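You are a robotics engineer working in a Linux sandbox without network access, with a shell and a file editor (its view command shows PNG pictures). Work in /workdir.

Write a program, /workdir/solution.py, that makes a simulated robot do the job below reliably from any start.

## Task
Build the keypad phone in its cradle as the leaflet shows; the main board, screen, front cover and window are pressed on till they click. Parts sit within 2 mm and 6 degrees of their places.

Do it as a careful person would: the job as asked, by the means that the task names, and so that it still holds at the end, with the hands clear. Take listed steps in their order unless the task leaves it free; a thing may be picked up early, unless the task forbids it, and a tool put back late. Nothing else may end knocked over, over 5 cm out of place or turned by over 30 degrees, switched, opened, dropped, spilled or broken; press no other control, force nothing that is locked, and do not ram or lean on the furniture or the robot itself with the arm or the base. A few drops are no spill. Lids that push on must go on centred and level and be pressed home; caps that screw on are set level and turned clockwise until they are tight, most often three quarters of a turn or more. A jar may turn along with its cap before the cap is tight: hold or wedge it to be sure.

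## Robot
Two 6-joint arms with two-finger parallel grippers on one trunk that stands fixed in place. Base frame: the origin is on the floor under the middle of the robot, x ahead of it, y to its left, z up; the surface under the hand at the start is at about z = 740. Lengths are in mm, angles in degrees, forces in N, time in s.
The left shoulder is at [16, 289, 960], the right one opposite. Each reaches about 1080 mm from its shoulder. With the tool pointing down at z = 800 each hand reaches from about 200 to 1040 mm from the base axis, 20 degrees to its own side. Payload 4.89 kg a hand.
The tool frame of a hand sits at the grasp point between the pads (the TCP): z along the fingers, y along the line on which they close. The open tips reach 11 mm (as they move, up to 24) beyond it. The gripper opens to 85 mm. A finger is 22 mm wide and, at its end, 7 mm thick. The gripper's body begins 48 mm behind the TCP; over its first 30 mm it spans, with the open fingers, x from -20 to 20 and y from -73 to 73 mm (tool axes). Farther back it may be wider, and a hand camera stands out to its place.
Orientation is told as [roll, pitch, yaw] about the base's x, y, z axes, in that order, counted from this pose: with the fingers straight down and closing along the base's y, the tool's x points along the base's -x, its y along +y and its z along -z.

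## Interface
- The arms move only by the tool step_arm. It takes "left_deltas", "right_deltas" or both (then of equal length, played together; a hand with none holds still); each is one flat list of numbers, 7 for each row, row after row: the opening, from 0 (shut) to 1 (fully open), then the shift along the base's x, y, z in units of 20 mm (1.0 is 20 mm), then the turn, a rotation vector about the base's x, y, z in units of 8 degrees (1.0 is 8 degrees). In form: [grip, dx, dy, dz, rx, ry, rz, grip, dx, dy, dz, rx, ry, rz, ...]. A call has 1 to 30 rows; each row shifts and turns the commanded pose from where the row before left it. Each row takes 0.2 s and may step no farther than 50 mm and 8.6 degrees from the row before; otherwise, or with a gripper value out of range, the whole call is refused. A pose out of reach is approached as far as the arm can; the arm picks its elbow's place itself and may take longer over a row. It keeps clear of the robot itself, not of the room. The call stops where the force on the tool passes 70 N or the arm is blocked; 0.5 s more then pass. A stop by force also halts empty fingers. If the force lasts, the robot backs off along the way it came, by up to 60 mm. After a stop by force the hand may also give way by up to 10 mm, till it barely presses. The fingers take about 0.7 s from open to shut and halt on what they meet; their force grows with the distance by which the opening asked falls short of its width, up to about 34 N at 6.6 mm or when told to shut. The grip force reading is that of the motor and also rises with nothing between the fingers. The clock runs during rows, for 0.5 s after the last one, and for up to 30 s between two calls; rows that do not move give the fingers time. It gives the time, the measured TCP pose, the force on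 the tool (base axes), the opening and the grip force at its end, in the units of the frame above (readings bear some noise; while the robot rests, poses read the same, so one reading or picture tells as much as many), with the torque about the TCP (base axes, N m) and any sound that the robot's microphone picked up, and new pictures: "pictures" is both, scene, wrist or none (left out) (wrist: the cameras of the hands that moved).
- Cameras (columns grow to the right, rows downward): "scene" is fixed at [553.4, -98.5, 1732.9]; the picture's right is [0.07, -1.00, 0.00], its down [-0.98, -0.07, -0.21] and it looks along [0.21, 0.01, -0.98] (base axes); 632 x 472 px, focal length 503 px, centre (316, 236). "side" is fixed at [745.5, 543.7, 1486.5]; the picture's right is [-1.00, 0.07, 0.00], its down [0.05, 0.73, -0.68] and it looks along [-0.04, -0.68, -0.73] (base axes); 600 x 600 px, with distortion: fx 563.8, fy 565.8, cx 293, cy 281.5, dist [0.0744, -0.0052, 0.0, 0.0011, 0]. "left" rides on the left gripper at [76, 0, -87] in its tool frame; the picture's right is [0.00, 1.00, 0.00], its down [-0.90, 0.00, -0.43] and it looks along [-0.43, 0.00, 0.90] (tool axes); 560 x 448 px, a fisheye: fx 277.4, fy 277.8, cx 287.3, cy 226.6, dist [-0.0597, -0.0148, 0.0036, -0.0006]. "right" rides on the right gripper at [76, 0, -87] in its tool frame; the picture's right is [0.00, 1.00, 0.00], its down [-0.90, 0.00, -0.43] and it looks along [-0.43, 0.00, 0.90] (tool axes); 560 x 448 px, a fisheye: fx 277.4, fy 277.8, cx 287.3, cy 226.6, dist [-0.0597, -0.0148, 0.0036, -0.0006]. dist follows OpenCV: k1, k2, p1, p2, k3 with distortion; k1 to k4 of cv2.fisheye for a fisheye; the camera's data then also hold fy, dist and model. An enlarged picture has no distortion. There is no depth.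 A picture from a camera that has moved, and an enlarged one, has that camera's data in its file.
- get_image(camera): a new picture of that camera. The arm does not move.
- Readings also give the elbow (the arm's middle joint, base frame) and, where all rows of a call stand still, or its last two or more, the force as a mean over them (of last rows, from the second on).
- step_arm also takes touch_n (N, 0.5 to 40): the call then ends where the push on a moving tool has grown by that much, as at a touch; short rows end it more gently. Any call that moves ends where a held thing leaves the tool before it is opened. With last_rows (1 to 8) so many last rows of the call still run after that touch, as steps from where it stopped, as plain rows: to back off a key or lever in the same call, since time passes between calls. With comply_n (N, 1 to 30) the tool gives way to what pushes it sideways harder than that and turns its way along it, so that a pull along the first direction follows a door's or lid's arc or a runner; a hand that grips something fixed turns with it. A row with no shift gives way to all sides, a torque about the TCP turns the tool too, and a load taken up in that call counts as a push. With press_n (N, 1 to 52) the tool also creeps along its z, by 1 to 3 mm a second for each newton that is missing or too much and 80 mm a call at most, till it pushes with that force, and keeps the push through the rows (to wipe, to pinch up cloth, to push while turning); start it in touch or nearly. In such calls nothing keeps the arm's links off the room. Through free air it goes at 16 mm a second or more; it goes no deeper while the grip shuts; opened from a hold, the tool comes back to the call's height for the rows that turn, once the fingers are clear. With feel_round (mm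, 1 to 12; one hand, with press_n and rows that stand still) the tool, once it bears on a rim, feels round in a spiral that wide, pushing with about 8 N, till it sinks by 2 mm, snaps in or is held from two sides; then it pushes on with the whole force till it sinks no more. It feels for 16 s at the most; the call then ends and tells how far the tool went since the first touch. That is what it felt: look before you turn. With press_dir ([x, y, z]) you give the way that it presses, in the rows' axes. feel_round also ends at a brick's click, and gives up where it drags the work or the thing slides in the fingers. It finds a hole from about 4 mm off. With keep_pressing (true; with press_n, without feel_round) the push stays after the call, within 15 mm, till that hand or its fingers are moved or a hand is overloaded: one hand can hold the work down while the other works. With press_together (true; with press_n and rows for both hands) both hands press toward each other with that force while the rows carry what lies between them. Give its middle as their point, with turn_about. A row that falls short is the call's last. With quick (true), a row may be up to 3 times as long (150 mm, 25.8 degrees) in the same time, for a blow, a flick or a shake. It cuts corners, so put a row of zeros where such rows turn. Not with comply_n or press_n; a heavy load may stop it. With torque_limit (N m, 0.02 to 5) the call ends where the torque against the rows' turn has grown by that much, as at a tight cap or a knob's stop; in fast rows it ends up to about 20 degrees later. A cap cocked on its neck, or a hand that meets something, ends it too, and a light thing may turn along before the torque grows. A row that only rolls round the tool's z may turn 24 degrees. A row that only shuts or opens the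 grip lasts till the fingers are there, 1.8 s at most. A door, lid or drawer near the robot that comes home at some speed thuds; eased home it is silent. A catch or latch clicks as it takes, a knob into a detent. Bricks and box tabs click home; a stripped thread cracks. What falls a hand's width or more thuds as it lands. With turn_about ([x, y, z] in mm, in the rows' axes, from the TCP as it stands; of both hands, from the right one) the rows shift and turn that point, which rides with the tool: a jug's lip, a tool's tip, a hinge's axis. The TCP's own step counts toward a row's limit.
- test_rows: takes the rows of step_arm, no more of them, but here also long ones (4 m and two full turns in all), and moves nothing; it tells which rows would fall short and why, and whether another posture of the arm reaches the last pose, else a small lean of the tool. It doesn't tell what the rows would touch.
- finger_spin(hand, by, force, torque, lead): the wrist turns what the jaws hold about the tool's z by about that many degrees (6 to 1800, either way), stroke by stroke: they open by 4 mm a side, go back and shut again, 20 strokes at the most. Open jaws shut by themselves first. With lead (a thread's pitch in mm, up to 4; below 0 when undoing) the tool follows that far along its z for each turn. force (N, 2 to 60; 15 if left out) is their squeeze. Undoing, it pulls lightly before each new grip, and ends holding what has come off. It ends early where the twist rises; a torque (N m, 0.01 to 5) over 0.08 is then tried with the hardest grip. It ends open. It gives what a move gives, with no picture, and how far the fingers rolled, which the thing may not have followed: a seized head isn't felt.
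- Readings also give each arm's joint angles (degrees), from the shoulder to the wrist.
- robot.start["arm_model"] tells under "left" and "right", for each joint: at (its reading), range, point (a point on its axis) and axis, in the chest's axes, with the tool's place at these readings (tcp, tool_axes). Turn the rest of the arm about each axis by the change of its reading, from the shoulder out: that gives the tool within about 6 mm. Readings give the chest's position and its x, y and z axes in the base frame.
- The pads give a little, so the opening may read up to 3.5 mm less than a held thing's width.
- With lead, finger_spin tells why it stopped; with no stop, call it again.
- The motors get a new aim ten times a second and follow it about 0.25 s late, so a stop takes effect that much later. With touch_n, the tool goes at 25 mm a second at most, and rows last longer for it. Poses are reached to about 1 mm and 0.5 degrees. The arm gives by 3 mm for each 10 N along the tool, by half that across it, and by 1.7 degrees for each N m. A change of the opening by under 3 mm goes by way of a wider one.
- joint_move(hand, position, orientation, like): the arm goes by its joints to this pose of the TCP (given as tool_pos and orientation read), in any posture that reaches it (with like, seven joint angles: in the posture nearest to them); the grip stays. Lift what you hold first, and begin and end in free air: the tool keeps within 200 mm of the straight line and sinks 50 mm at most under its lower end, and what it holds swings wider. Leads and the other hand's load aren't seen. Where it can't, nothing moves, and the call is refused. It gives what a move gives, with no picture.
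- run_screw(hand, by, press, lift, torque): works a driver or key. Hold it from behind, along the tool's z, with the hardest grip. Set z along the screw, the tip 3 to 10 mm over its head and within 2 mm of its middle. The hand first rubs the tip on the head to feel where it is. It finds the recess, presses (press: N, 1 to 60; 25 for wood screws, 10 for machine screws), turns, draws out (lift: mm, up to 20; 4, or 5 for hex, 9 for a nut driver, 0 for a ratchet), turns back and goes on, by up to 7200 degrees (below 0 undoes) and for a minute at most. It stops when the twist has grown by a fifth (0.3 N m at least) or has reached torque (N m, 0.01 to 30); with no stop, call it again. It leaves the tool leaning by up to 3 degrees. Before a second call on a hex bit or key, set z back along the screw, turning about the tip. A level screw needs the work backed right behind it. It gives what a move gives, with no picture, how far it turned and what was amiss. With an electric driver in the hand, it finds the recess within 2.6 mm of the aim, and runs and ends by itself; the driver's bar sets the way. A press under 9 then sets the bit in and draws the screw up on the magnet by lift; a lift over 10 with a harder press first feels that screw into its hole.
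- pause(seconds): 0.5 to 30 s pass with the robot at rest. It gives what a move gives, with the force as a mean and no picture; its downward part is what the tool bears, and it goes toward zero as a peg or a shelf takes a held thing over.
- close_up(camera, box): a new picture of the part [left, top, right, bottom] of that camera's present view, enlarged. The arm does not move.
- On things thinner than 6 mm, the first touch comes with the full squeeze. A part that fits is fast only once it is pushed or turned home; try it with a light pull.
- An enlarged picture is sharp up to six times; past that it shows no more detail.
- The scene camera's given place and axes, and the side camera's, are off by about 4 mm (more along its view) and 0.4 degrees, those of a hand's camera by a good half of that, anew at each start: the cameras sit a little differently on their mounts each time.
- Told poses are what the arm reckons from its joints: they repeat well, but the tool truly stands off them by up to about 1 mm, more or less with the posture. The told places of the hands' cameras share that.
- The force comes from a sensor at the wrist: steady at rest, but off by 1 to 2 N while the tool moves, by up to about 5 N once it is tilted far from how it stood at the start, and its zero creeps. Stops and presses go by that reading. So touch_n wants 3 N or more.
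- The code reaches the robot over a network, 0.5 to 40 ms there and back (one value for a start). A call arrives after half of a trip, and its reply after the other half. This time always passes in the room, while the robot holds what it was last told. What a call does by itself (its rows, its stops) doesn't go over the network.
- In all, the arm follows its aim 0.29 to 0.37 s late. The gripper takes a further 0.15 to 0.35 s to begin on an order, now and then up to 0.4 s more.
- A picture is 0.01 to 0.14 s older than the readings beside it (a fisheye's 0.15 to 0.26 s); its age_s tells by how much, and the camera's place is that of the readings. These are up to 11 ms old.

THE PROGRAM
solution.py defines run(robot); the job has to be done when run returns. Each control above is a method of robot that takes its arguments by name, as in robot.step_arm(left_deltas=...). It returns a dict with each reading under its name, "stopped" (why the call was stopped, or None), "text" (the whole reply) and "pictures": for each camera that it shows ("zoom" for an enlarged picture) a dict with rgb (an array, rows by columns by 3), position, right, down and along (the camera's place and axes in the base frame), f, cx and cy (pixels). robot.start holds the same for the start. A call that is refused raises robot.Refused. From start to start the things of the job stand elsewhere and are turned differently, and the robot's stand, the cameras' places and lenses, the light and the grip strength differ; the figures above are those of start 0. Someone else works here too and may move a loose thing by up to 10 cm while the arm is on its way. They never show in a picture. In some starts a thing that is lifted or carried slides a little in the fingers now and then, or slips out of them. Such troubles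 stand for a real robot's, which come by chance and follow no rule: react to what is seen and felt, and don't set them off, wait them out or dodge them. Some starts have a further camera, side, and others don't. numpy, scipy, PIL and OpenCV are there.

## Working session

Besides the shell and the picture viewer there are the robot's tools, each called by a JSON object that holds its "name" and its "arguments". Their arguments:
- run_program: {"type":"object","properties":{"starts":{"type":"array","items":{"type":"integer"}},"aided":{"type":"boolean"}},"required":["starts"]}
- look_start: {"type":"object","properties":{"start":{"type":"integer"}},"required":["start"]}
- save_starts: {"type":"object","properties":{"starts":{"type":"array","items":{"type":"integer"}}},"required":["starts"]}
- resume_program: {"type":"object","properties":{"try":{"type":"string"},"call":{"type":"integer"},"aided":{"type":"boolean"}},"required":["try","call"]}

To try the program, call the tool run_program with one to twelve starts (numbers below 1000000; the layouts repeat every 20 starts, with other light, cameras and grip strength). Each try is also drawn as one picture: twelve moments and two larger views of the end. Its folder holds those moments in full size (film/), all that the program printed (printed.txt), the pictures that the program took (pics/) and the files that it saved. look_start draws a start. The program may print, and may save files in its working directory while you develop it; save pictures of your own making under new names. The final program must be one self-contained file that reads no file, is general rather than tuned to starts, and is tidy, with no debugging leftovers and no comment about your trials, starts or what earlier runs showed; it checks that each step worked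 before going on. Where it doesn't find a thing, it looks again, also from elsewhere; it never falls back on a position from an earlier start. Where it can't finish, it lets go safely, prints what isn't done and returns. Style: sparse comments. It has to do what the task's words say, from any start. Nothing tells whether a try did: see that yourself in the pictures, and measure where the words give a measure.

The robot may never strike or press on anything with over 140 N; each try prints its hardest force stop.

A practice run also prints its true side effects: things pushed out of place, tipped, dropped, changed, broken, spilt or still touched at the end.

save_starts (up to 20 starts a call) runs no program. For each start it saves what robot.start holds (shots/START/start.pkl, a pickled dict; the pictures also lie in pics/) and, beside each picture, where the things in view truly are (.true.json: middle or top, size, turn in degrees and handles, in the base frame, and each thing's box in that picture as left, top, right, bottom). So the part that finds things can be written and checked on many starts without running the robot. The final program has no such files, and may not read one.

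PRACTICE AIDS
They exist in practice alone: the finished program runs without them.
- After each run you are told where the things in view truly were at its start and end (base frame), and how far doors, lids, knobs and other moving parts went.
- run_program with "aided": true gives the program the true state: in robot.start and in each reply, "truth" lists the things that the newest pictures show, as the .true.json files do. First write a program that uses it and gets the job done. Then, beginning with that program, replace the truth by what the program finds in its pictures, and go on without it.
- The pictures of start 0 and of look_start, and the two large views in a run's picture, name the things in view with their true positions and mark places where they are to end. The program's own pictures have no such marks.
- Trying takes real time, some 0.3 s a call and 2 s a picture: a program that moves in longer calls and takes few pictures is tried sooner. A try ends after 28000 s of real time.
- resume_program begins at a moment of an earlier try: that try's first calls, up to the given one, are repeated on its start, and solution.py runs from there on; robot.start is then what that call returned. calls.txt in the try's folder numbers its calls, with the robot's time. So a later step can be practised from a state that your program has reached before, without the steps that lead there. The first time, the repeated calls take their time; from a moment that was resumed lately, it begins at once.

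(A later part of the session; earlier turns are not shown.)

```bash
cd /workdir && wc -l parts/*.py && cat t1.py && cat x_drop.py && cat build.py
```

```text
  101 parts/a_geom.py
  169 parts/b_parts.py
  278 parts/c_vision.py
  211 parts/d_arm.py
  655 parts/e_job.py
 1414 total
from off import *
def job_of(run,name):
    s=pickle.load(open(f'runs/{run}/states.pkl','rb'))[name]; P={p.name:p for p in ORDER+[CRADLE]}
    j=Job.__new__(Job); j.places={P[k]:v for k,v in s['places'].items()}; j.homes={P[k]:v for k,v in s['homes'].items()}
    j.built=ORDER[:ORDER.index(P[name])]; j.phone=s['phone']; j.tried=[]; j.decoys=[]; j.kit=s['kit']; return j
src.log=lambda *a: print(*a)
def loc(run,i,part,last,tried=()):
    j=job_of(run,part.name); j.homes[part]=j.places.get(part,frame()); j.places[part]=last; j.tried=list(tried)
    v=sview(shots(run)[i]); t=time.time()
    s,p,f=(j.match_small if part.small else j.match_large)(v,part)
    print(run,i,part.name,round(s,2),six(p),'' if f is part else f.size,round(time.time()-t,1),'s')
    j.places[part]=p; j.ledges=ledges(v,f,p); j.way_out(f)
if __name__=='__main__':
    loc('039_start41',24,SHELL,frame(698.9,-78.9,749.7,-65.5),'x')
    loc('039_start2',24,SHELL,frame(594.1,-46.9,749.5,-76.6),'x')
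    loc('039_start2',24,SHELL,frame(594.1,-46.9,749.5,-76.6,-4.2,15.5),'x')
    loc('042_start12',134,BOARD,frame(736.6,103.6,745.6,-92.2,.6,17.9),'x')
    loc('039_start41',85,TORCH,frame(741,-126.8,753.8,-90))
    loc('039_start2',122,LENS,frame(652.1,-77.6,747,172.7))
    loc('040_start7',3,SPEAKER,frame(689,25,743,-90))
    loc('042_start5',148,EARPIECE,frame(647.7,91,743.7,-155))
    loc('042_start5',151,EARPIECE,frame(540,-140,740,-97))
    loc('042_start10',82,TORCH,frame(698.9,75.1,750.6,-172))
    loc('042_start10',136,MIC,frame(682.7,189.6,744.9,-90))
    loc('042_start10',170,EARPIECE,frame(689.7,236.6,747.2,-135))
    loc('042_start2',88,TORCH,frame(636.5,-46.7,756.1,-94))
    loc('042_start10',208,NUMBER_KEYS,frame(682.2,.9,745.5,86.1))
    v=sview(shots('042_start5')[197]); t=time.time(); s,p=spot(v,NUMBER_KEYS,frame(690,-40,761.6,-90),85,height=4,lean=True); print(s,six(p),time.time()-t)
    v=sview(shots('042_start5')[198]); t=time.time(); s,p=spot(v,NUMBER_KEYS,frame(690,-116,748,-90),87,height=3,lean=True,taken=[]); print(s,six(p),time.time()-t)
_place = Job.place
_done = set()
_rng = [None]
WHICH = lambda part: True


def place(self, part):
    arm = self.arm
    if _rng[0] is None:
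        _rng[0] = np.random.default_rng(int(abs(arm.robot.start['left_tool_pos'][0]) * 1000) + SEED)
    rng = _rng[0]
    if part in _done or not WHICH(part):
        return _place(self, part)
    _done.add(part)
    goal = numbers(arm.cradle @ self.seat_of(part) @ np.linalg.inv(arm.held))
    span = np.linalg.norm((goal - arm.aim)[:2])
    left = rng.uniform(0, 70) if rng.random() < 0.25 else rng.uniform(0, span)
    goal[2] = arm.carry - arm.held[2, 3]
    top = arm.aim.copy(); top[2] = goal[2]
    at = goal + (top - goal) * min(1, (left + 10) / span)
    end = goal + (top - goal) * min(1, max(0, left - 20) / span)
    arm.move(frame(*top), frame(*at), step=28)
    arm.opening = arm.width + 2
    arm.play([*np.linspace(at, end, max(4, int(np.abs(end - at)[3:].sum() / 8) + 2))[1:], end, end])
    arm.look(around(arm.pose[:3, 3], 60))
    log('  LET GO', part.name, round(left), 'mm before the seat of', round(span))
    raise Trouble('test drop')


_persist = Job.persist


def persist(self, step, thing):
    """With a part that can't be recovered the test goes on, where the next parts allow it."""
    try:
        return _persist(self, step, thing)
    except Trouble:
        if thing in (SHELL, BOARD, COVER) or not isinstance(thing, Part):
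            raise
        print('FAILED', thing.name); log('FAILED', thing.name); self.lost, self.decoys = None, []
        self.clear_hands()


Job.place = place
Job.persist = persist
SEED = 1
"""build.py [dev|final] [main file]: joins parts/*.py into src.py and solution.py"""
import sys,glob,re
mode=sys.argv[1] if len(sys.argv)>1 else 'dev'
files=sorted(glob.glob('/workdir/parts/*.py'))
s=''.join(open(f).read() for f in files)
open('/workdir/src.py','w').write(s)
for extra in sys.argv[2:]: s+='\n\n'+open(extra).read()
if mode=='final':
    s=re.sub(r'#DEV\{.*?#DEV\}\n','',s,flags=re.S)
    s=''.join(l for l in s.splitlines(True) if '#DEV' not in l)
    s=re.sub(r'\n{4,}','\n\n\n',s).rstrip()+'\n'
if mode!='src': open('/workdir/solution.py','w').write(s)
```

```bash
cd /workdir && cat parts/e_job.py
```

```text
# ---------------------------------------------------------------- the job

FOUND = 0.45  # the least likeness at which a thing counts as seen
SURE = 0.75   # the likeness at which a search ends
NEAR = 7.0    # a part that lies this near to its seat is slid there, not picked up again


class Grip(NamedTuple):
    turn: float   # of the fingers on the part
    shift: float  # along the pads, from the part's middle to theirs
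    width: float
    tips: float   # height of the fingertips over the part's underside
    lean: float = 0  # leaning pads pinch a thin part with their corners

    @property
    def pose(self):
        return frame(yaw=self.turn) @ frame(self.shift)

    @property
    def kind(self):
        return self.turn, self.shift, self.lean

    def heights(self, place, points):
        """For those points that lie in the way of the fingers, the height at which the tips clear them."""
        x, y, z = apply(np.linalg.inv(place @ self.pose), points).T
        swept = (np.abs(x) < (20 if self.lean else 11.8)) & (np.abs(np.abs(y) - self.width / 2 - 6) < 6.2)
        return (z - 0.6 * np.maximum(np.abs(x) - 1, 0) * bool(self.lean))[swept]


def usual_grip(part):
    return Grip(part.turn, part.shift, *part.grip)


class Job:
    def __init__(self, robot):
        self.arms = [Arm(robot, 'left'), Arm(robot, 'right')]
        self.arm = self.arms[0]  # the one at work; the other is parked
        self.places = {}         # where each thing was last seen
        self.homes = {}          # where each part lay at first, mostly on a stand
        self.kit = None          # the middle of the board that holds the small parts
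        self.built = []
        self.phone = np.eye(4)   # it has some play in the cradle
        self.before = None       # a view of the phone without the present part
        self.tried = []          # what has failed on that part as it lies
        self.lost = None         # where it was last known to be, while it is sought
        self.decoys = []         # where something else has passed for it
        self.ledges = None       # what shows beside it on the mat
        self.clearing = frame()  # where tumbled parts are rolled upright

    def is_fast(self, part):
        """A new part needs a snap of its own, and so does each catch that was heard to pop open."""
        snaps = sum(arm.sounds.count('snap') - arm.sounds.count('pop') for arm in self.arms)
        return part.clicks and snaps >= (0 if part in self.built else 1)

    def use(self, arm):
        for other in self.arms:
            if other is not arm:
                other.park()
        self.arm = arm

    def nearest_arm(self, point):
        return max(self.arms, key=lambda arm: arm.spare_reach(point))

    def seat_of(self, part):
        return self.phone @ part.place

    # ------------------------------------------------------------ finding things

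    def overlook(self, place, radius):
        self.use(self.nearest_arm(place[:3, 3]))
        self.arm.travel(self.arm.within_reach(frame(*place[:3, 3] + (-40, 0, 1.5 * radius))), 85.0)
        return self.arm.look(around(place[:3, 3], radius))

    def others(self, part):
        return {other: place for other, place in self.places.items() if other != part and other not in self.built}

    def sight(self, view, part, tile, radius, **options):
        """Likeness and pose of the part on the bench, whichever way up it lies."""
        stands = [(other, home) for other, home in self.homes.items() if other != part and other.small]
        options['taken'] = [*self.others(part).items(), *stands, *((part, place) for place in self.decoys[-3:])]
        return recognise(view, part, lambda form: spot(view, form, tile, radius, **options))[:2]

    def survey(self, parts, xs, ys):
        TAG[0] = 'survey'  #DEV
        tiles = [frame(x, y, TABLE + 7, -90) for y in ys for x in xs]
        views = [self.overlook(tile, 190) for tile in tiles]
        missing = []
        for part in parts:
            matches = [self.sight(view, part, tile, 125) for view, tile in zip(views, tiles)]
            score, pose = max(matches, key=first)
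            log('  seen', part.name, np.sort([m[0] for m in matches])[::-1][:4], numbers(pose)[:4])  #DEV
            if score > FOUND:
                self.places[part] = pose
            else:
                missing.append(part)
        return missing

    def survey_kit(self):
        view, tile = self.overlook(self.kit, 100), frame(*self.kit[:2, 3], TABLE + 11.5)
        for part in [part for part in ORDER if part.small]:
            score, pose = self.sight(view, part, tile, 95, height=0.5)
            log('  kit', part.name, round(score, 2), numbers(pose)[:4])  #DEV
            if score > 0.65:
                self.places[part] = heading(pose, yaw_of(self.kit), part.period)

    def find(self, parts):
        missing = self.survey(parts, (580, 800), (330, 110, -110, -330))
        if missing:
            missing = self.survey(missing, (470, 690, 890), (440, 220, 0.1, -220, -440))
        if missing:
            raise Trouble(f'the {missing[0].name} is not to be seen')

    def seek_on_phone(self, part):
        """Small parts resemble much of the phone, so they count only where its picture has changed."""
        cradle = self.places[CRADLE]
        view, middle = self.overlook(cradle, 100), raised(cradle, part.place[2, 3] + 1)
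        tiles, radius = (changes(self.before, view, middle), 6) if part.small else ([middle], 85)
        log('  changes', [tile[:3, 3] for tile in tiles])  #DEV
        return [recognise(view, part, lambda form: spot(view, form, tile, radius, height=4, lean=True))[:2]
                for tile in tiles]

    def seek(self, part):
        """Looks for a part about its last place, then all over the bench."""
        TAG[0] = 'seek ' + part.name  #DEV
        last = self.lost = self.places[part] if self.lost is None else self.lost
        matches = [(0.0, last)]
        if part in self.homes and CRADLE.covers(self.places[CRADLE], last[:3, 3], 70):
            matches += self.seek_on_phone(part)
        for x, y in ((0, 0), (0, 1), (0, -1), (-1, 0), (1, 0), (1, 1), (-1, 1), (-1, -1), (1, -1)):
            if max(map(first, matches)) > SURE:
                break
            tile = frame(last[0, 3] + 90 * x, last[1, 3] + 110 * y, TABLE + 8, yaw_of(last))
            view = self.overlook(tile, 100)
            matches.append(self.sight(view, part, tile, 100 - part.radius / 2, height=3, lean=not (part.small or x or y)))
        score, pose = max(matches, key=first)
        log('  seek', part.name, round(score, 2), numbers(pose), len(matches))  #DEV
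        if score < FOUND:
            self.find([part])
        else:
            self.places[part] = heading(pose, yaw_of(last), 180) if part in (NUMBER_KEYS, CRADLE) else pose

    def on_phone(self, place):
        return SHELL.covers(self.places[CRADLE], place[:3, 3], 2)

    def grounds(self, view, part, place):
        """The heights at which a small part may lie at this place."""
        top, point = self.places[CRADLE][2, 3], place[:3, 3]
        if self.on_phone(place):
            return top + part.place[2, 3] + np.array([1, 4.5])
        if CRADLE.covers(self.places[CRADLE], point):
            return top, top + 3
        if any(other.covers(pose, point) for other, pose in self.others(part).items()):
            return top - 5, top + 2
        if coloured(view, part.surround(place, 2.5), ['green']).mean() > 0.4:
            return top - 11,
        if part not in self.homes:
            return top,
        return (top, top - 7) if any(other.covers(home, point) for other, home in self.homes.items()) else (top - 7,)

    def match_small(self, view, part):
        """Its size in the picture tells too little about its height, so that goes by what it lies on."""
        pose = self.places[part]
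        for _ in range(2):
            lean, guesses = self.on_phone(pose), [frame(*pose[:2, 3], z) for z in self.grounds(view, part, pose)]
            score, pose, form = max((recognise(view, part, lambda form: pin_down(view, form, guess, 8, 180, 0.4, lean))
                                     for guess in guesses), key=first)
        return score, pose, form

    def match_large(self, view, part):
        last = self.places[part]
        matches = [aslant(view, part, last)] if tilt_of(last) > 3 else []
        for height in (0, 7, -7):
            if max(map(first, matches), default=0) < 0.8:
                matches.append(pin_down(view, part, raised(level(last), height), 12, 12, 4.0, part is not CRADLE))
        score, pose = max(matches, key=first)
        if part is NUMBER_KEYS and tilt_of(pose) < 3:  # its two ends differ only from close by
            turned = pin_down(view, part, pose @ frame(yaw=180), 4, 4, 4.0)
            score, pose = turned if turned[0] > score + 0.04 else (score, pose)
        return score, pose, part

    def locate(self, part, yaw):
        """A close look at a part; gives the view and the form in which it shows."""
        TAG[0] = 'locate ' + part.name  #DEV
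        arm, last = self.arm, level(self.places[part])
        arm.travel(arm.within_reach(frame(*last[:2, 3], CRUISE, yaw) @ frame(40)), 0.0 if part.small else 60.0)
        view = arm.look(part.surround(last, 16 if part.small else 12))
        score, pose, form = (self.match_small if part.small else self.match_large)(view, part)
        log('  locate', part.name, round(score, 2), numbers(pose), 'moved', numbers(between(last, pose))[:4], '' if form is part else form.size)  #DEV
        if score < FOUND:
            self.decoys += [last] * int(score < FOUND / 2 and self.lost is not None)
            self.seek(part)
            if score < FOUND / 2 or form.apart(pose, self.places[part]) > min(8, part.radius / 3):
                raise Trouble(f'the {part.name} was not where it had been')
            self.use(arm)
        self.places[part] = heading(pose, yaw_of(last), form.period)
        self.lost, self.decoys = None, []
        self.ledges = ledges(view, form, pose)
        return view, form

    def feel(self, tips):
        """How much higher than this pose the shut fingers touch."""
        goal, start = tips @ frame(z=tip_length(0)), max(tips[2, 3] + 11, TABLE + 26)
        self.arm.travel(raised(goal, start - tips[2, 3]), 0.0)
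        if not self.arm.lower(start - TABLE + 2):
            raise Trouble('the fingers felt nothing')
        return self.arm.measured[2] - goal[2, 3]

    def size_up(self, view, part):
        """Finds a part's height by touch, and with that its exact place."""
        pose, grip = self.places[part], usual_grip(part)
        if part.small and grip.width < 0.6 * max(part.size[:2]):  # a narrow part rests steadier under crossed tips
            grip = grip._replace(turn=90 - grip.turn)
        excess = self.feel(pose @ frame(*part.feel, yaw_of(self.hold_for(part, grip))))
        self.arm.rise(8)
        if pose[2, 3] + excess < TABLE - 1.8:
            raise Trouble(f'the {part.name} was not under the fingers')
        ray = pose[:3, 3] - view.eye
        self.places[part], share = fit(view, part.edges, frame(*ray * excess / ray[2]) @ pose, part.flat)
        log('  felt', round(excess, 2), 'pose', numbers(self.places[part]), round(share, 2))  #DEV

    def calibrate(self, arm):
        """Finds how the hand's camera sits, from a touch on the cradle and from views round it."""
        views, matches = [], []
        for yaw in (-90, 90, 0):
            self.use(arm)
            self.locate(CRADLE, yaw)
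            arm.move(arm.within_reach(frame(*self.places[CRADLE][:2, 3], CRUISE - 10, yaw) @ frame(15)))
            views.append(arm.look(CRADLE.surround(self.places[CRADLE], 2)))
            pose, share = fit(views[-1], CRADLE.edges, self.places[CRADLE], (3, 3, 3, 3, 1, 1))
            if share < 0.7:
                raise Trouble('the cradle does not show clearly')
            matches.append(match_edges(views[-1], CRADLE.edges, pose, 0.4))
        pose[2, 3] = TABLE + 11
        pose = level(raised(pose, self.feel(frame(*pose[:3, 3]))))

        def errors(x):
            for view in views:
                view.set_mount(x[6:])
            return np.concatenate([edge_errors(v, m, pose @ frame(*x[:6])) for v, m in zip(views, matches)])

        x = np.zeros(12)
        for scale in (4, 1, 0.25):
            x = improve(errors, x, np.array([9, 9, 0.002, 5, 0.01, 0.01, 4, 4, 4, 0.002, 0.4, 0.4]), scale)
        log('CAL', arm.name, 'mount', x[6:], 'pose', numbers(pose @ frame(*x[:6])), 'median', np.median(np.abs(errors(x))).round(3))  #DEV
        if np.median(np.abs(errors(x))) > 0.25:
            raise Trouble('the views of the cradle do not agree')
        arm.mount = x[6:]
        arm.cradle = self.places[CRADLE] = level(pose @ frame(*x[:6]))

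    def see_phone(self, part):
        """The present pose of the part's seat, from a picture of the cradle and what it holds."""
        arm, host = self.arm, part.host
        seat = arm.cradle @ self.seat_of(part)
        corners = CRADLE.surround(arm.cradle, 1)
        view = arm.look(corners[np.linalg.norm(corners - seat[:3, 3], axis=1) < 105])
        boxes = [other.box(arm.cradle @ self.seat_of(other)) for other in self.built]
        boxes.append(part.box(seat if arm.held is None else arm.pose @ arm.held, 1.2))
        cradle = fit(view, CRADLE.edges, arm.cradle, (1, 1, 0.01, 0.5, 0.02, 0.02), 2.0, boxes)[0]
        if host is not CRADLE:
            sigma, above = (0.3, 0.3, 0.002, 0.2, 0.002, 0.002), boxes[self.built.index(host) + 1:]
            pose, share = max((fit(view, host.edges, cradle @ phone @ host.place, sigma, 1.0, above)
                               for phone in (self.phone, np.eye(4))), key=itemgetter(1))
            phone = between(cradle, pose) @ np.linalg.inv(host.place)
            log('  phone:', host.name, round(share, 2), numbers(phone)[[0, 1, 3]])  #DEV
            if share > 0.5 and np.abs(phone[:2, 3]).max() < 1.2:
                self.phone = phone
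        return cradle @ self.seat_of(part), view

    def see_hold(self, part):
        """Finds the part between the fingers; tells how far it is from where it was thought to be."""
        arm = self.arm
        guess = arm.pose @ arm.held
        view = arm.look(part.surround(guess, 6))
        spread, tilt = (0.4, 1.5) if part.turn else (1.5, 0.4), 0.3 if part.small else 1.0
        sigma = (*spread, (part.radius / 70) ** 2, part.turning / 6, tilt, tilt)
        slides = [(x, 0, 0) for x in (0, -1.5, 1.5, -3, 3)]
        if part.small:
            slides += [(x, yaw, 0) for x in (-1, 1) for yaw in (-12, -6, 6, 12) if not part.round]
        else:
            slides += [(x, 0, pitch) for x in (-2, 0, 2) for pitch in (-4, 4)]
        pads, matches = frame(z=2 - tip_length(arm.width)), []
        for x, yaw, pitch in slides:
            slid = arm.pose @ pads @ frame(x, 0, 0, yaw, pitch) @ between(pads, arm.held)
            pose, share = fit(view, part.edges, slid, sigma, 1.0)
< truncated lines 285-337 >
...9.0
        options = []
        for grip in grips:
            tips = max(grip.tips, floor, grip.heights(self.places[part], terrain).max(initial=-9) + 0.2)
            cost = max(0, tips - usual.tips) / 3 + 2 * max(0, tips - part.rim + (1.5 if grip.lean else 2.9))
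            cost += min(4, 0.4 * np.sum(grip.heights(self.places[part], self.ledges) > tips))
            cost += 0.7 * (grip is not usual) + 0.02 * abs(grip.shift) + 0.02 * grip.lean
            options.append((cost + 1.5 * self.tried.count(grip.kind), grip._replace(tips=tips)))
        grip = min(options, key=first)[1]
        log('  grip', grip, np.array([o[0] for o in options]))  #DEV
        self.tried.append(grip.kind)
        return grip

    def hold_for(self, part, grip):
        """The hand's pose on the part; its camera looks at the phone from the middle if the wrist allows."""
        options = []
        for half in (0, 180):
            for lean in (grip.lean, -grip.lean if grip.lean < 35 else grip.lean):
                hold = grip.pose @ frame(0, 0, grip.tips, half, lean) @ frame(-11 * np.sign(lean), 0, tip_length(grip.width))
                options.append((self.arm.strain(self.places[part] @ hold) + half / 180 * np.sign(part.seat[0]), hold))
        return min(options, key=first)[1]

    def pick(self, part, grip):
        arm, pose, width = self.arm, self.places[part], grip.width
        hold = self.hold_for(part, grip)
        goal = pose @ hold
        arm.travel(raised(goal, part.size[2] + 4), width + 9)
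        grounded = arm.lower(arm.aim[2] - goal[2, 3], step=2.0)
        if not grounded:
            arm.settle(goal, (2, 2, 0.25, 2, 2, 2))
        elif arm.measured[2] - goal[2, 3] + grip.tips > part.rim:
            raise Trouble(f'the fingers met something by the {part.name}')
        pose, share = fit(arm.look(part.surround(pose, 4)), part.edges, pose, part.flat)
        held = between(arm.pose, pose)
        log('  open fingers', round(share, 2), numbers(held), 'grounded' * grounded)  #DEV
        if share < (0.45 if part.small else 0.2):
            raise Trouble(f'the {part.name} is not between the fingers')
        arm.set_opening(max(width - (5 if grounded else 3.5), 0.2))
        if not arm.gripping or not -(3.5 if grip.lean else 2) < arm.width - width < 2:
            arm.set_opening(width + 9)
            raise Trouble(f'the fingers missed the {part.name}')
        arm.held = np.linalg.inv(hold)
        arm.held[:3, 3] = held[0, 3], 0, held[2, 3]
        arm.carry = TABLE + (28 if part.small else 33)
        if part.apart(self.homes.get(part, pose), pose) < 8:
            self.homes[part] = level(pose)
        self.tried = []
        arm.rise(12)

    def way_out(self, part):
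        """A step that takes a fallen part away from what it leans on or lies close to, where one is needed."""
        place, drags = self.places[part], self.tried.count('drag')
        if drags > 3 or (self.on_phone(place) if part.small else len(self.tried) == drags):
            return None
        points = np.concatenate([self.terrain(part), self.ledges])
        points = points[points[:, 2] > part.surround(place, 0)[:, 2].min() - part.size[2] / 2 + 2]

        def crowding(step):
            return part.covers(level(place), points - step, 13).sum()

        steps = disc(0, 0, 0, 20 if part.small else 45, 24)[:, :3]
        step = min(steps, key=lambda step: crowding(step) + crowding(step / 2))
        log('  crowding', crowding(0), crowding(step), step)  #DEV
        return step if crowding(step) < 0.6 * crowding(0) - 2 else None

    def drag(self, part, step):
        """Slides a part under the fingertips; a small one under their rear edge."""
        arm, yaw = self.arm, np.degrees(np.arctan2(step[1], step[0]))
        self.tried = ['drag'] * (self.tried.count('drag') + 1)
        spot = apply(self.places[part], part.feel) + 8.5 * part.small * step / np.linalg.norm(step)
        self.feel(frame(*spot, wrap(yaw, 180)))
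        end = arm.aim + [*step, 0, 0, 0]
        arm.play([*np.linspace(arm.aim, end, 20), end], press_n=3)
        arm.back_off()
        self.places[part] = frame(*step) @ self.places[part]

    def release(self):
        self.arm.held = None
        self.arm.set_opening(self.arm.width + 1.5)
        self.arm.rise(14)

    def set_down(self, part, pose):
        arm = self.arm
        pose = min((pose, pose @ frame(yaw=180)), key=lambda pose: arm.strain(pose @ np.linalg.inv(arm.held)))
        arm.travel(raised(pose, 7) @ np.linalg.inv(arm.held))
        arm.lower(7.5)
        self.places[part] = pose
        self.release()

    def bare_spot(self, part):
        """A place on the bare mat, within reach of both arms."""
        TAG[0] = 'bare spot ' + part.name  #DEV
        view = self.overlook(frame(640, np.sign(self.arm.shoulder[1]), TABLE), 190)
        yaw = yaw_of(self.places[CRADLE])
        spots = [frame(x, y, TABLE, yaw) for x in range(540, 760, 20) for y in range(-140, 160, 20)]

        def merit(place):
            points = np.concatenate([part.surround(place, margin) for margin in (-2, 5, 15, 25, 35, 45)])
            spare = min(arm.spare_reach(place[:3, 3]) for arm in self.arms)
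            return coloured(view, points, ['green']).mean() + min(spare, 60) / 500

        return max(spots, key=merit)

    def shift(self, part, grip, goal):
        self.pick(part, grip)
        self.set_down(part, goal)

    def roll(self, form):
        """Rolls a tumbled part on to its next side, on the bare mat and always the same way round."""
        arm, place, turn = self.arm, self.places[form], 90 - form.turn
        if form.round:
            place = self.places[form] = frame(*place[:3, 3], yaw_of(self.clearing) - turn)
        off = between(self.clearing, place)
        if self.tried or np.linalg.norm(off[:3, 3]) > 30 or abs(wrap(yaw_of(off) + turn, 180)) > 15:
            x, y = self.bare_spot(form)[:2, 3]
            yaw = np.copysign(85, arm.shoulder[1]) + y / 10  # leaning across the arm keeps the wrist high
            self.clearing = frame(x, y, TABLE, yaw)
            self.shift(form, self.choose_grip(form), self.clearing @ frame(yaw=-turn))
            return
        self.tried.append('roll')
        before, after = (68, -42) if form.round else (58, -18)  # a disc must pass its edge in one go
        self.pick(form, Grip(turn, 0, max(form.size[:2]), -0.6, before))
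        corner = frame(*place[:3, 3], arm.aim[3], after) @ frame(-11, 0, tip_length(arm.width))
        arm.move(raised(corner, 18 - after / 4))
        arm.lower(18)
        self.release()

    def place(self, part):
        TAG[0] = 'place ' + part.name  #DEV
        arm, above = self.arm, frame(z=part.hover)
        arm.travel(arm.cradle @ self.seat_of(part) @ above @ np.linalg.inv(arm.held))
        self.see_hold(part)
        seat = self.see_phone(part)[0]
        angle = np.degrees(0.2 / part.radius)
        for _ in range(3):
            arm.settle(seat @ above @ np.linalg.inv(arm.held), (0.25, 0.25, 1, angle, 2 * angle, 2 * angle))
            if self.see_hold(part) < 0.45:
                break
        goal = numbers(seat @ frame(z=part.drop) @ np.linalg.inv(arm.held))
        touched = arm.lower(part.hover - part.drop)
        for attempt in range(4 * part.small):
            miss = arm.measured - goal
            if np.abs(miss[:2]).max() < 0.28 + 0.05 * attempt:
                break
            arm.follow([arm.aim + [0, 0, 2, 0, 0, 0], arm.aim + [*miss[:2] * -0.8, 4, 0, 0, 0]])
            touched = arm.lower(arm.aim[2] - goal[2])
        log('  DOWN', part.name, touched, numbers(between(seat, arm.pose @ arm.held)), 'F', arm.force)  #DEV
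        if not arm.gripping:
            raise Trouble(f'the {part.name} slipped')
        self.release()

    def press_home(self, part, seat, slack):
        """Tells whether the part has clicked, or lies as low as it should."""
        arm = self.arm
        excess = self.feel(frame(*apply(seat, part.press), self.square_yaw(part)))
        log('  TAP', part.name, round(excess, 2), self.is_fast(part))  #DEV
        if not part.clicks:
            arm.rise(8)
            return excess < 1.3 + slack
        for force in (8, 15, 24):
            arm.wait(5, press_n=force)
            log('  press', force, round(arm.tip_height - apply(seat, part.press)[2], 2), arm.force, self.is_fast(part))  #DEV
            if self.is_fast(part) or excess > 2.5:
                break
        arm.back_off()
        return self.is_fast(part)

    def refasten(self, part):
        if not self.is_fast(part) and not self.press_home(part, self.arm.cradle @ self.seat_of(part), 0):
            print('A catch has popped open and was not heard to take again.')

    def coax(self, part, seat, radius):
        """Slides the part to its seat under the fingertips, and rubs it round there."""
        arm, yaw = self.arm, self.square_yaw(part)
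        off = between(seat, self.places[part])
        turn = wrap(yaw_of(off), part.period)
        start = apply(seat @ frame(*off[:2, 3], 0, turn), part.press)
        excess = self.feel(frame(*start, yaw + turn))
        log('  COAX', part.name, numbers(off), 'excess', round(excess, 2))  #DEV
        end = arm.aim + [*(apply(seat, part.press) - start)[:2], 0, -turn, 0, 0]
        ring = [end + [radius * np.cos(a), radius * np.sin(a), 0, 0, 0, 0] for a in np.arange(13) * np.pi / 6]
        if not self.is_fast(part):
            arm.play([*np.linspace(arm.aim, end, 10), *ring, end, end], press_n=3)
        arm.back_off()

    def secure(self, part):
        """Presses the part home, and makes sure that it is."""
        for attempt in range(4):
            seat = self.inspect(part)
            astray = part.apart(seat, self.places[part])
            if (astray < 1.3 + 0.25 * attempt or self.is_fast(part)) and self.press_home(part, seat, 0.15 * attempt):
                return
            if astray > NEAR or attempt == 3:
                break
            self.coax(part, seat, 1.1 + 0.5 * attempt)
        self.tried.append('coax')
        raise Trouble(f'the {part.name} is not in its seat')

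    def recover(self, part):
        """Frees the hand, and finds the part again if it has fallen."""
        arm = self.arm
        arm.aim = arm.measured.copy()
        if arm.held is None:
            arm.back_off(15)
        elif arm.gripping:
            self.set_down(part, self.places[part])
        else:
            self.places[part], arm.held = arm.pose @ arm.held, None
            arm.back_off(15)
            self.seek(part)

    def fetch(self, part):
        """Brings the part to its seat, by way of other places if it can't be taken there in the usual grip."""
        seat = self.places[CRADLE] @ self.seat_of(part)

        def spare(arm):
            return min(arm.spare_reach(seat[:3, 3]), arm.spare_reach(self.places[part][:3, 3]))

        form, self.clearing = part, frame()
        for _ in range(16):
            if form is part:
                self.places[part] = heading(self.places[part], yaw_of(seat), part.period)
                arm = max((arm for arm in self.arms if arm.cradle is not None), key=spare)
                self.use(arm if spare(arm) > 3 else self.nearest_arm(self.places[part][:3, 3]))
            view, form = self.locate(part, yaw_of(self.places[part] @ self.hold_for(part, usual_grip(part))))
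            step = self.way_out(form)
            if step is not None:
                self.drag(form, step)
                continue
            self.size_up(view, form)
            if form is not part:
                self.roll(form)
                continue
            near = part.apart(seat, self.places[part]) < NEAR
            if near and (self.places[part][2, 3] < seat[2, 3] + 0.8 or 'coax' not in self.tried):
                return
            grip = self.choose_grip(part)
            if self.arm is arm and spare(arm) > 3 and grip.kind == usual_grip(part).kind:
                self.pick(part, grip)
                self.place(part)
                return
            stand = part.rim < 2 and self.arm.spare_reach(self.homes[part][:3, 3]) > 3 and spare(arm) > 3
            self.shift(part, grip, self.homes[part] if stand else self.bare_spot(part))
        raise Trouble(f'the {part.name} would not lie right')

    def fit_in(self, part):
        log('PART', part.name)  #DEV
        if part.small and part not in self.homes:
            self.before = self.overlook(self.places[CRADLE], 100)
        if part not in self.places:
            self.places[part] = self.kit
            self.seek(part)
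        if not self.is_fast(part):
            self.fetch(part)
        self.secure(part)
        if SCREEN in self.built:
            self.refasten(SCREEN)

    def persist(self, step, thing):
        troubled = False
        for _ in range(10):
            try:
                if troubled:
                    self.recover(thing)
                return step(thing)
            except Trouble as trouble:
                print(f'Trouble: {trouble}.')
                log('TROUBLE', trouble)  #DEV
                troubled = True
        raise Trouble('it gave up')

    def build(self):
        self.persist(self.find, [CRADLE] + [part for part in ORDER if not part.small])
        self.places[CRADLE] = heading(self.places[CRADLE], -90, 180)
        self.places[NUMBER_KEYS] = heading(self.places[NUMBER_KEYS], yaw_of(self.places[SCREEN]), 180)
        middle = (self.places[BATTERY] + self.places[BOARD])[:3, 3] / 2
        for part in (BOARD, WINDOW):
            self.homes[part] = frame(*self.places[part][:2, 3], TABLE + 11, yaw_of(self.places[part]))
        self.kit = frame(*middle, yaw_of(self.places[BATTERY]))
        for arm in self.arms:
            if arm.spare_reach(self.places[CRADLE][:3, 3]) > 5:
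                self.persist(self.calibrate, arm)
        self.survey_kit()
        self.assemble(ORDER)
        self.arm.park()
        self.refasten(WINDOW)

    def assemble(self, parts):
        for part in parts:
            state(self, part)  #DEV
            self.tried = []
            self.persist(self.fit_in, part)
            self.built.append(part)
            for arm in self.arms:
                arm.sounds = ''

    def clear_hands(self):
        for arm in sorted(self.arms, key=lambda arm: arm is not self.arm):
            with suppress(Trouble):
                if arm.held is not None:
                    arm.lower(40)
                    arm.held = None
                    arm.set_opening(arm.width + 6)
                    arm.back_off(15)
            with suppress(Trouble):
                arm.park()


def run(robot):
    job = Job(robot)
    try:
        job.build()
    except (Trouble, robot.Refused) as trouble:
        print(f'Stopped: {trouble}.')
    finally:  #DEV
        dump()  #DEV
    job.clear_hands()
    left = [part.name for part in ORDER if part not in job.built]
    print(f'Not built in: {", ".join(left)}.' if left else 'The phone is built.')
```

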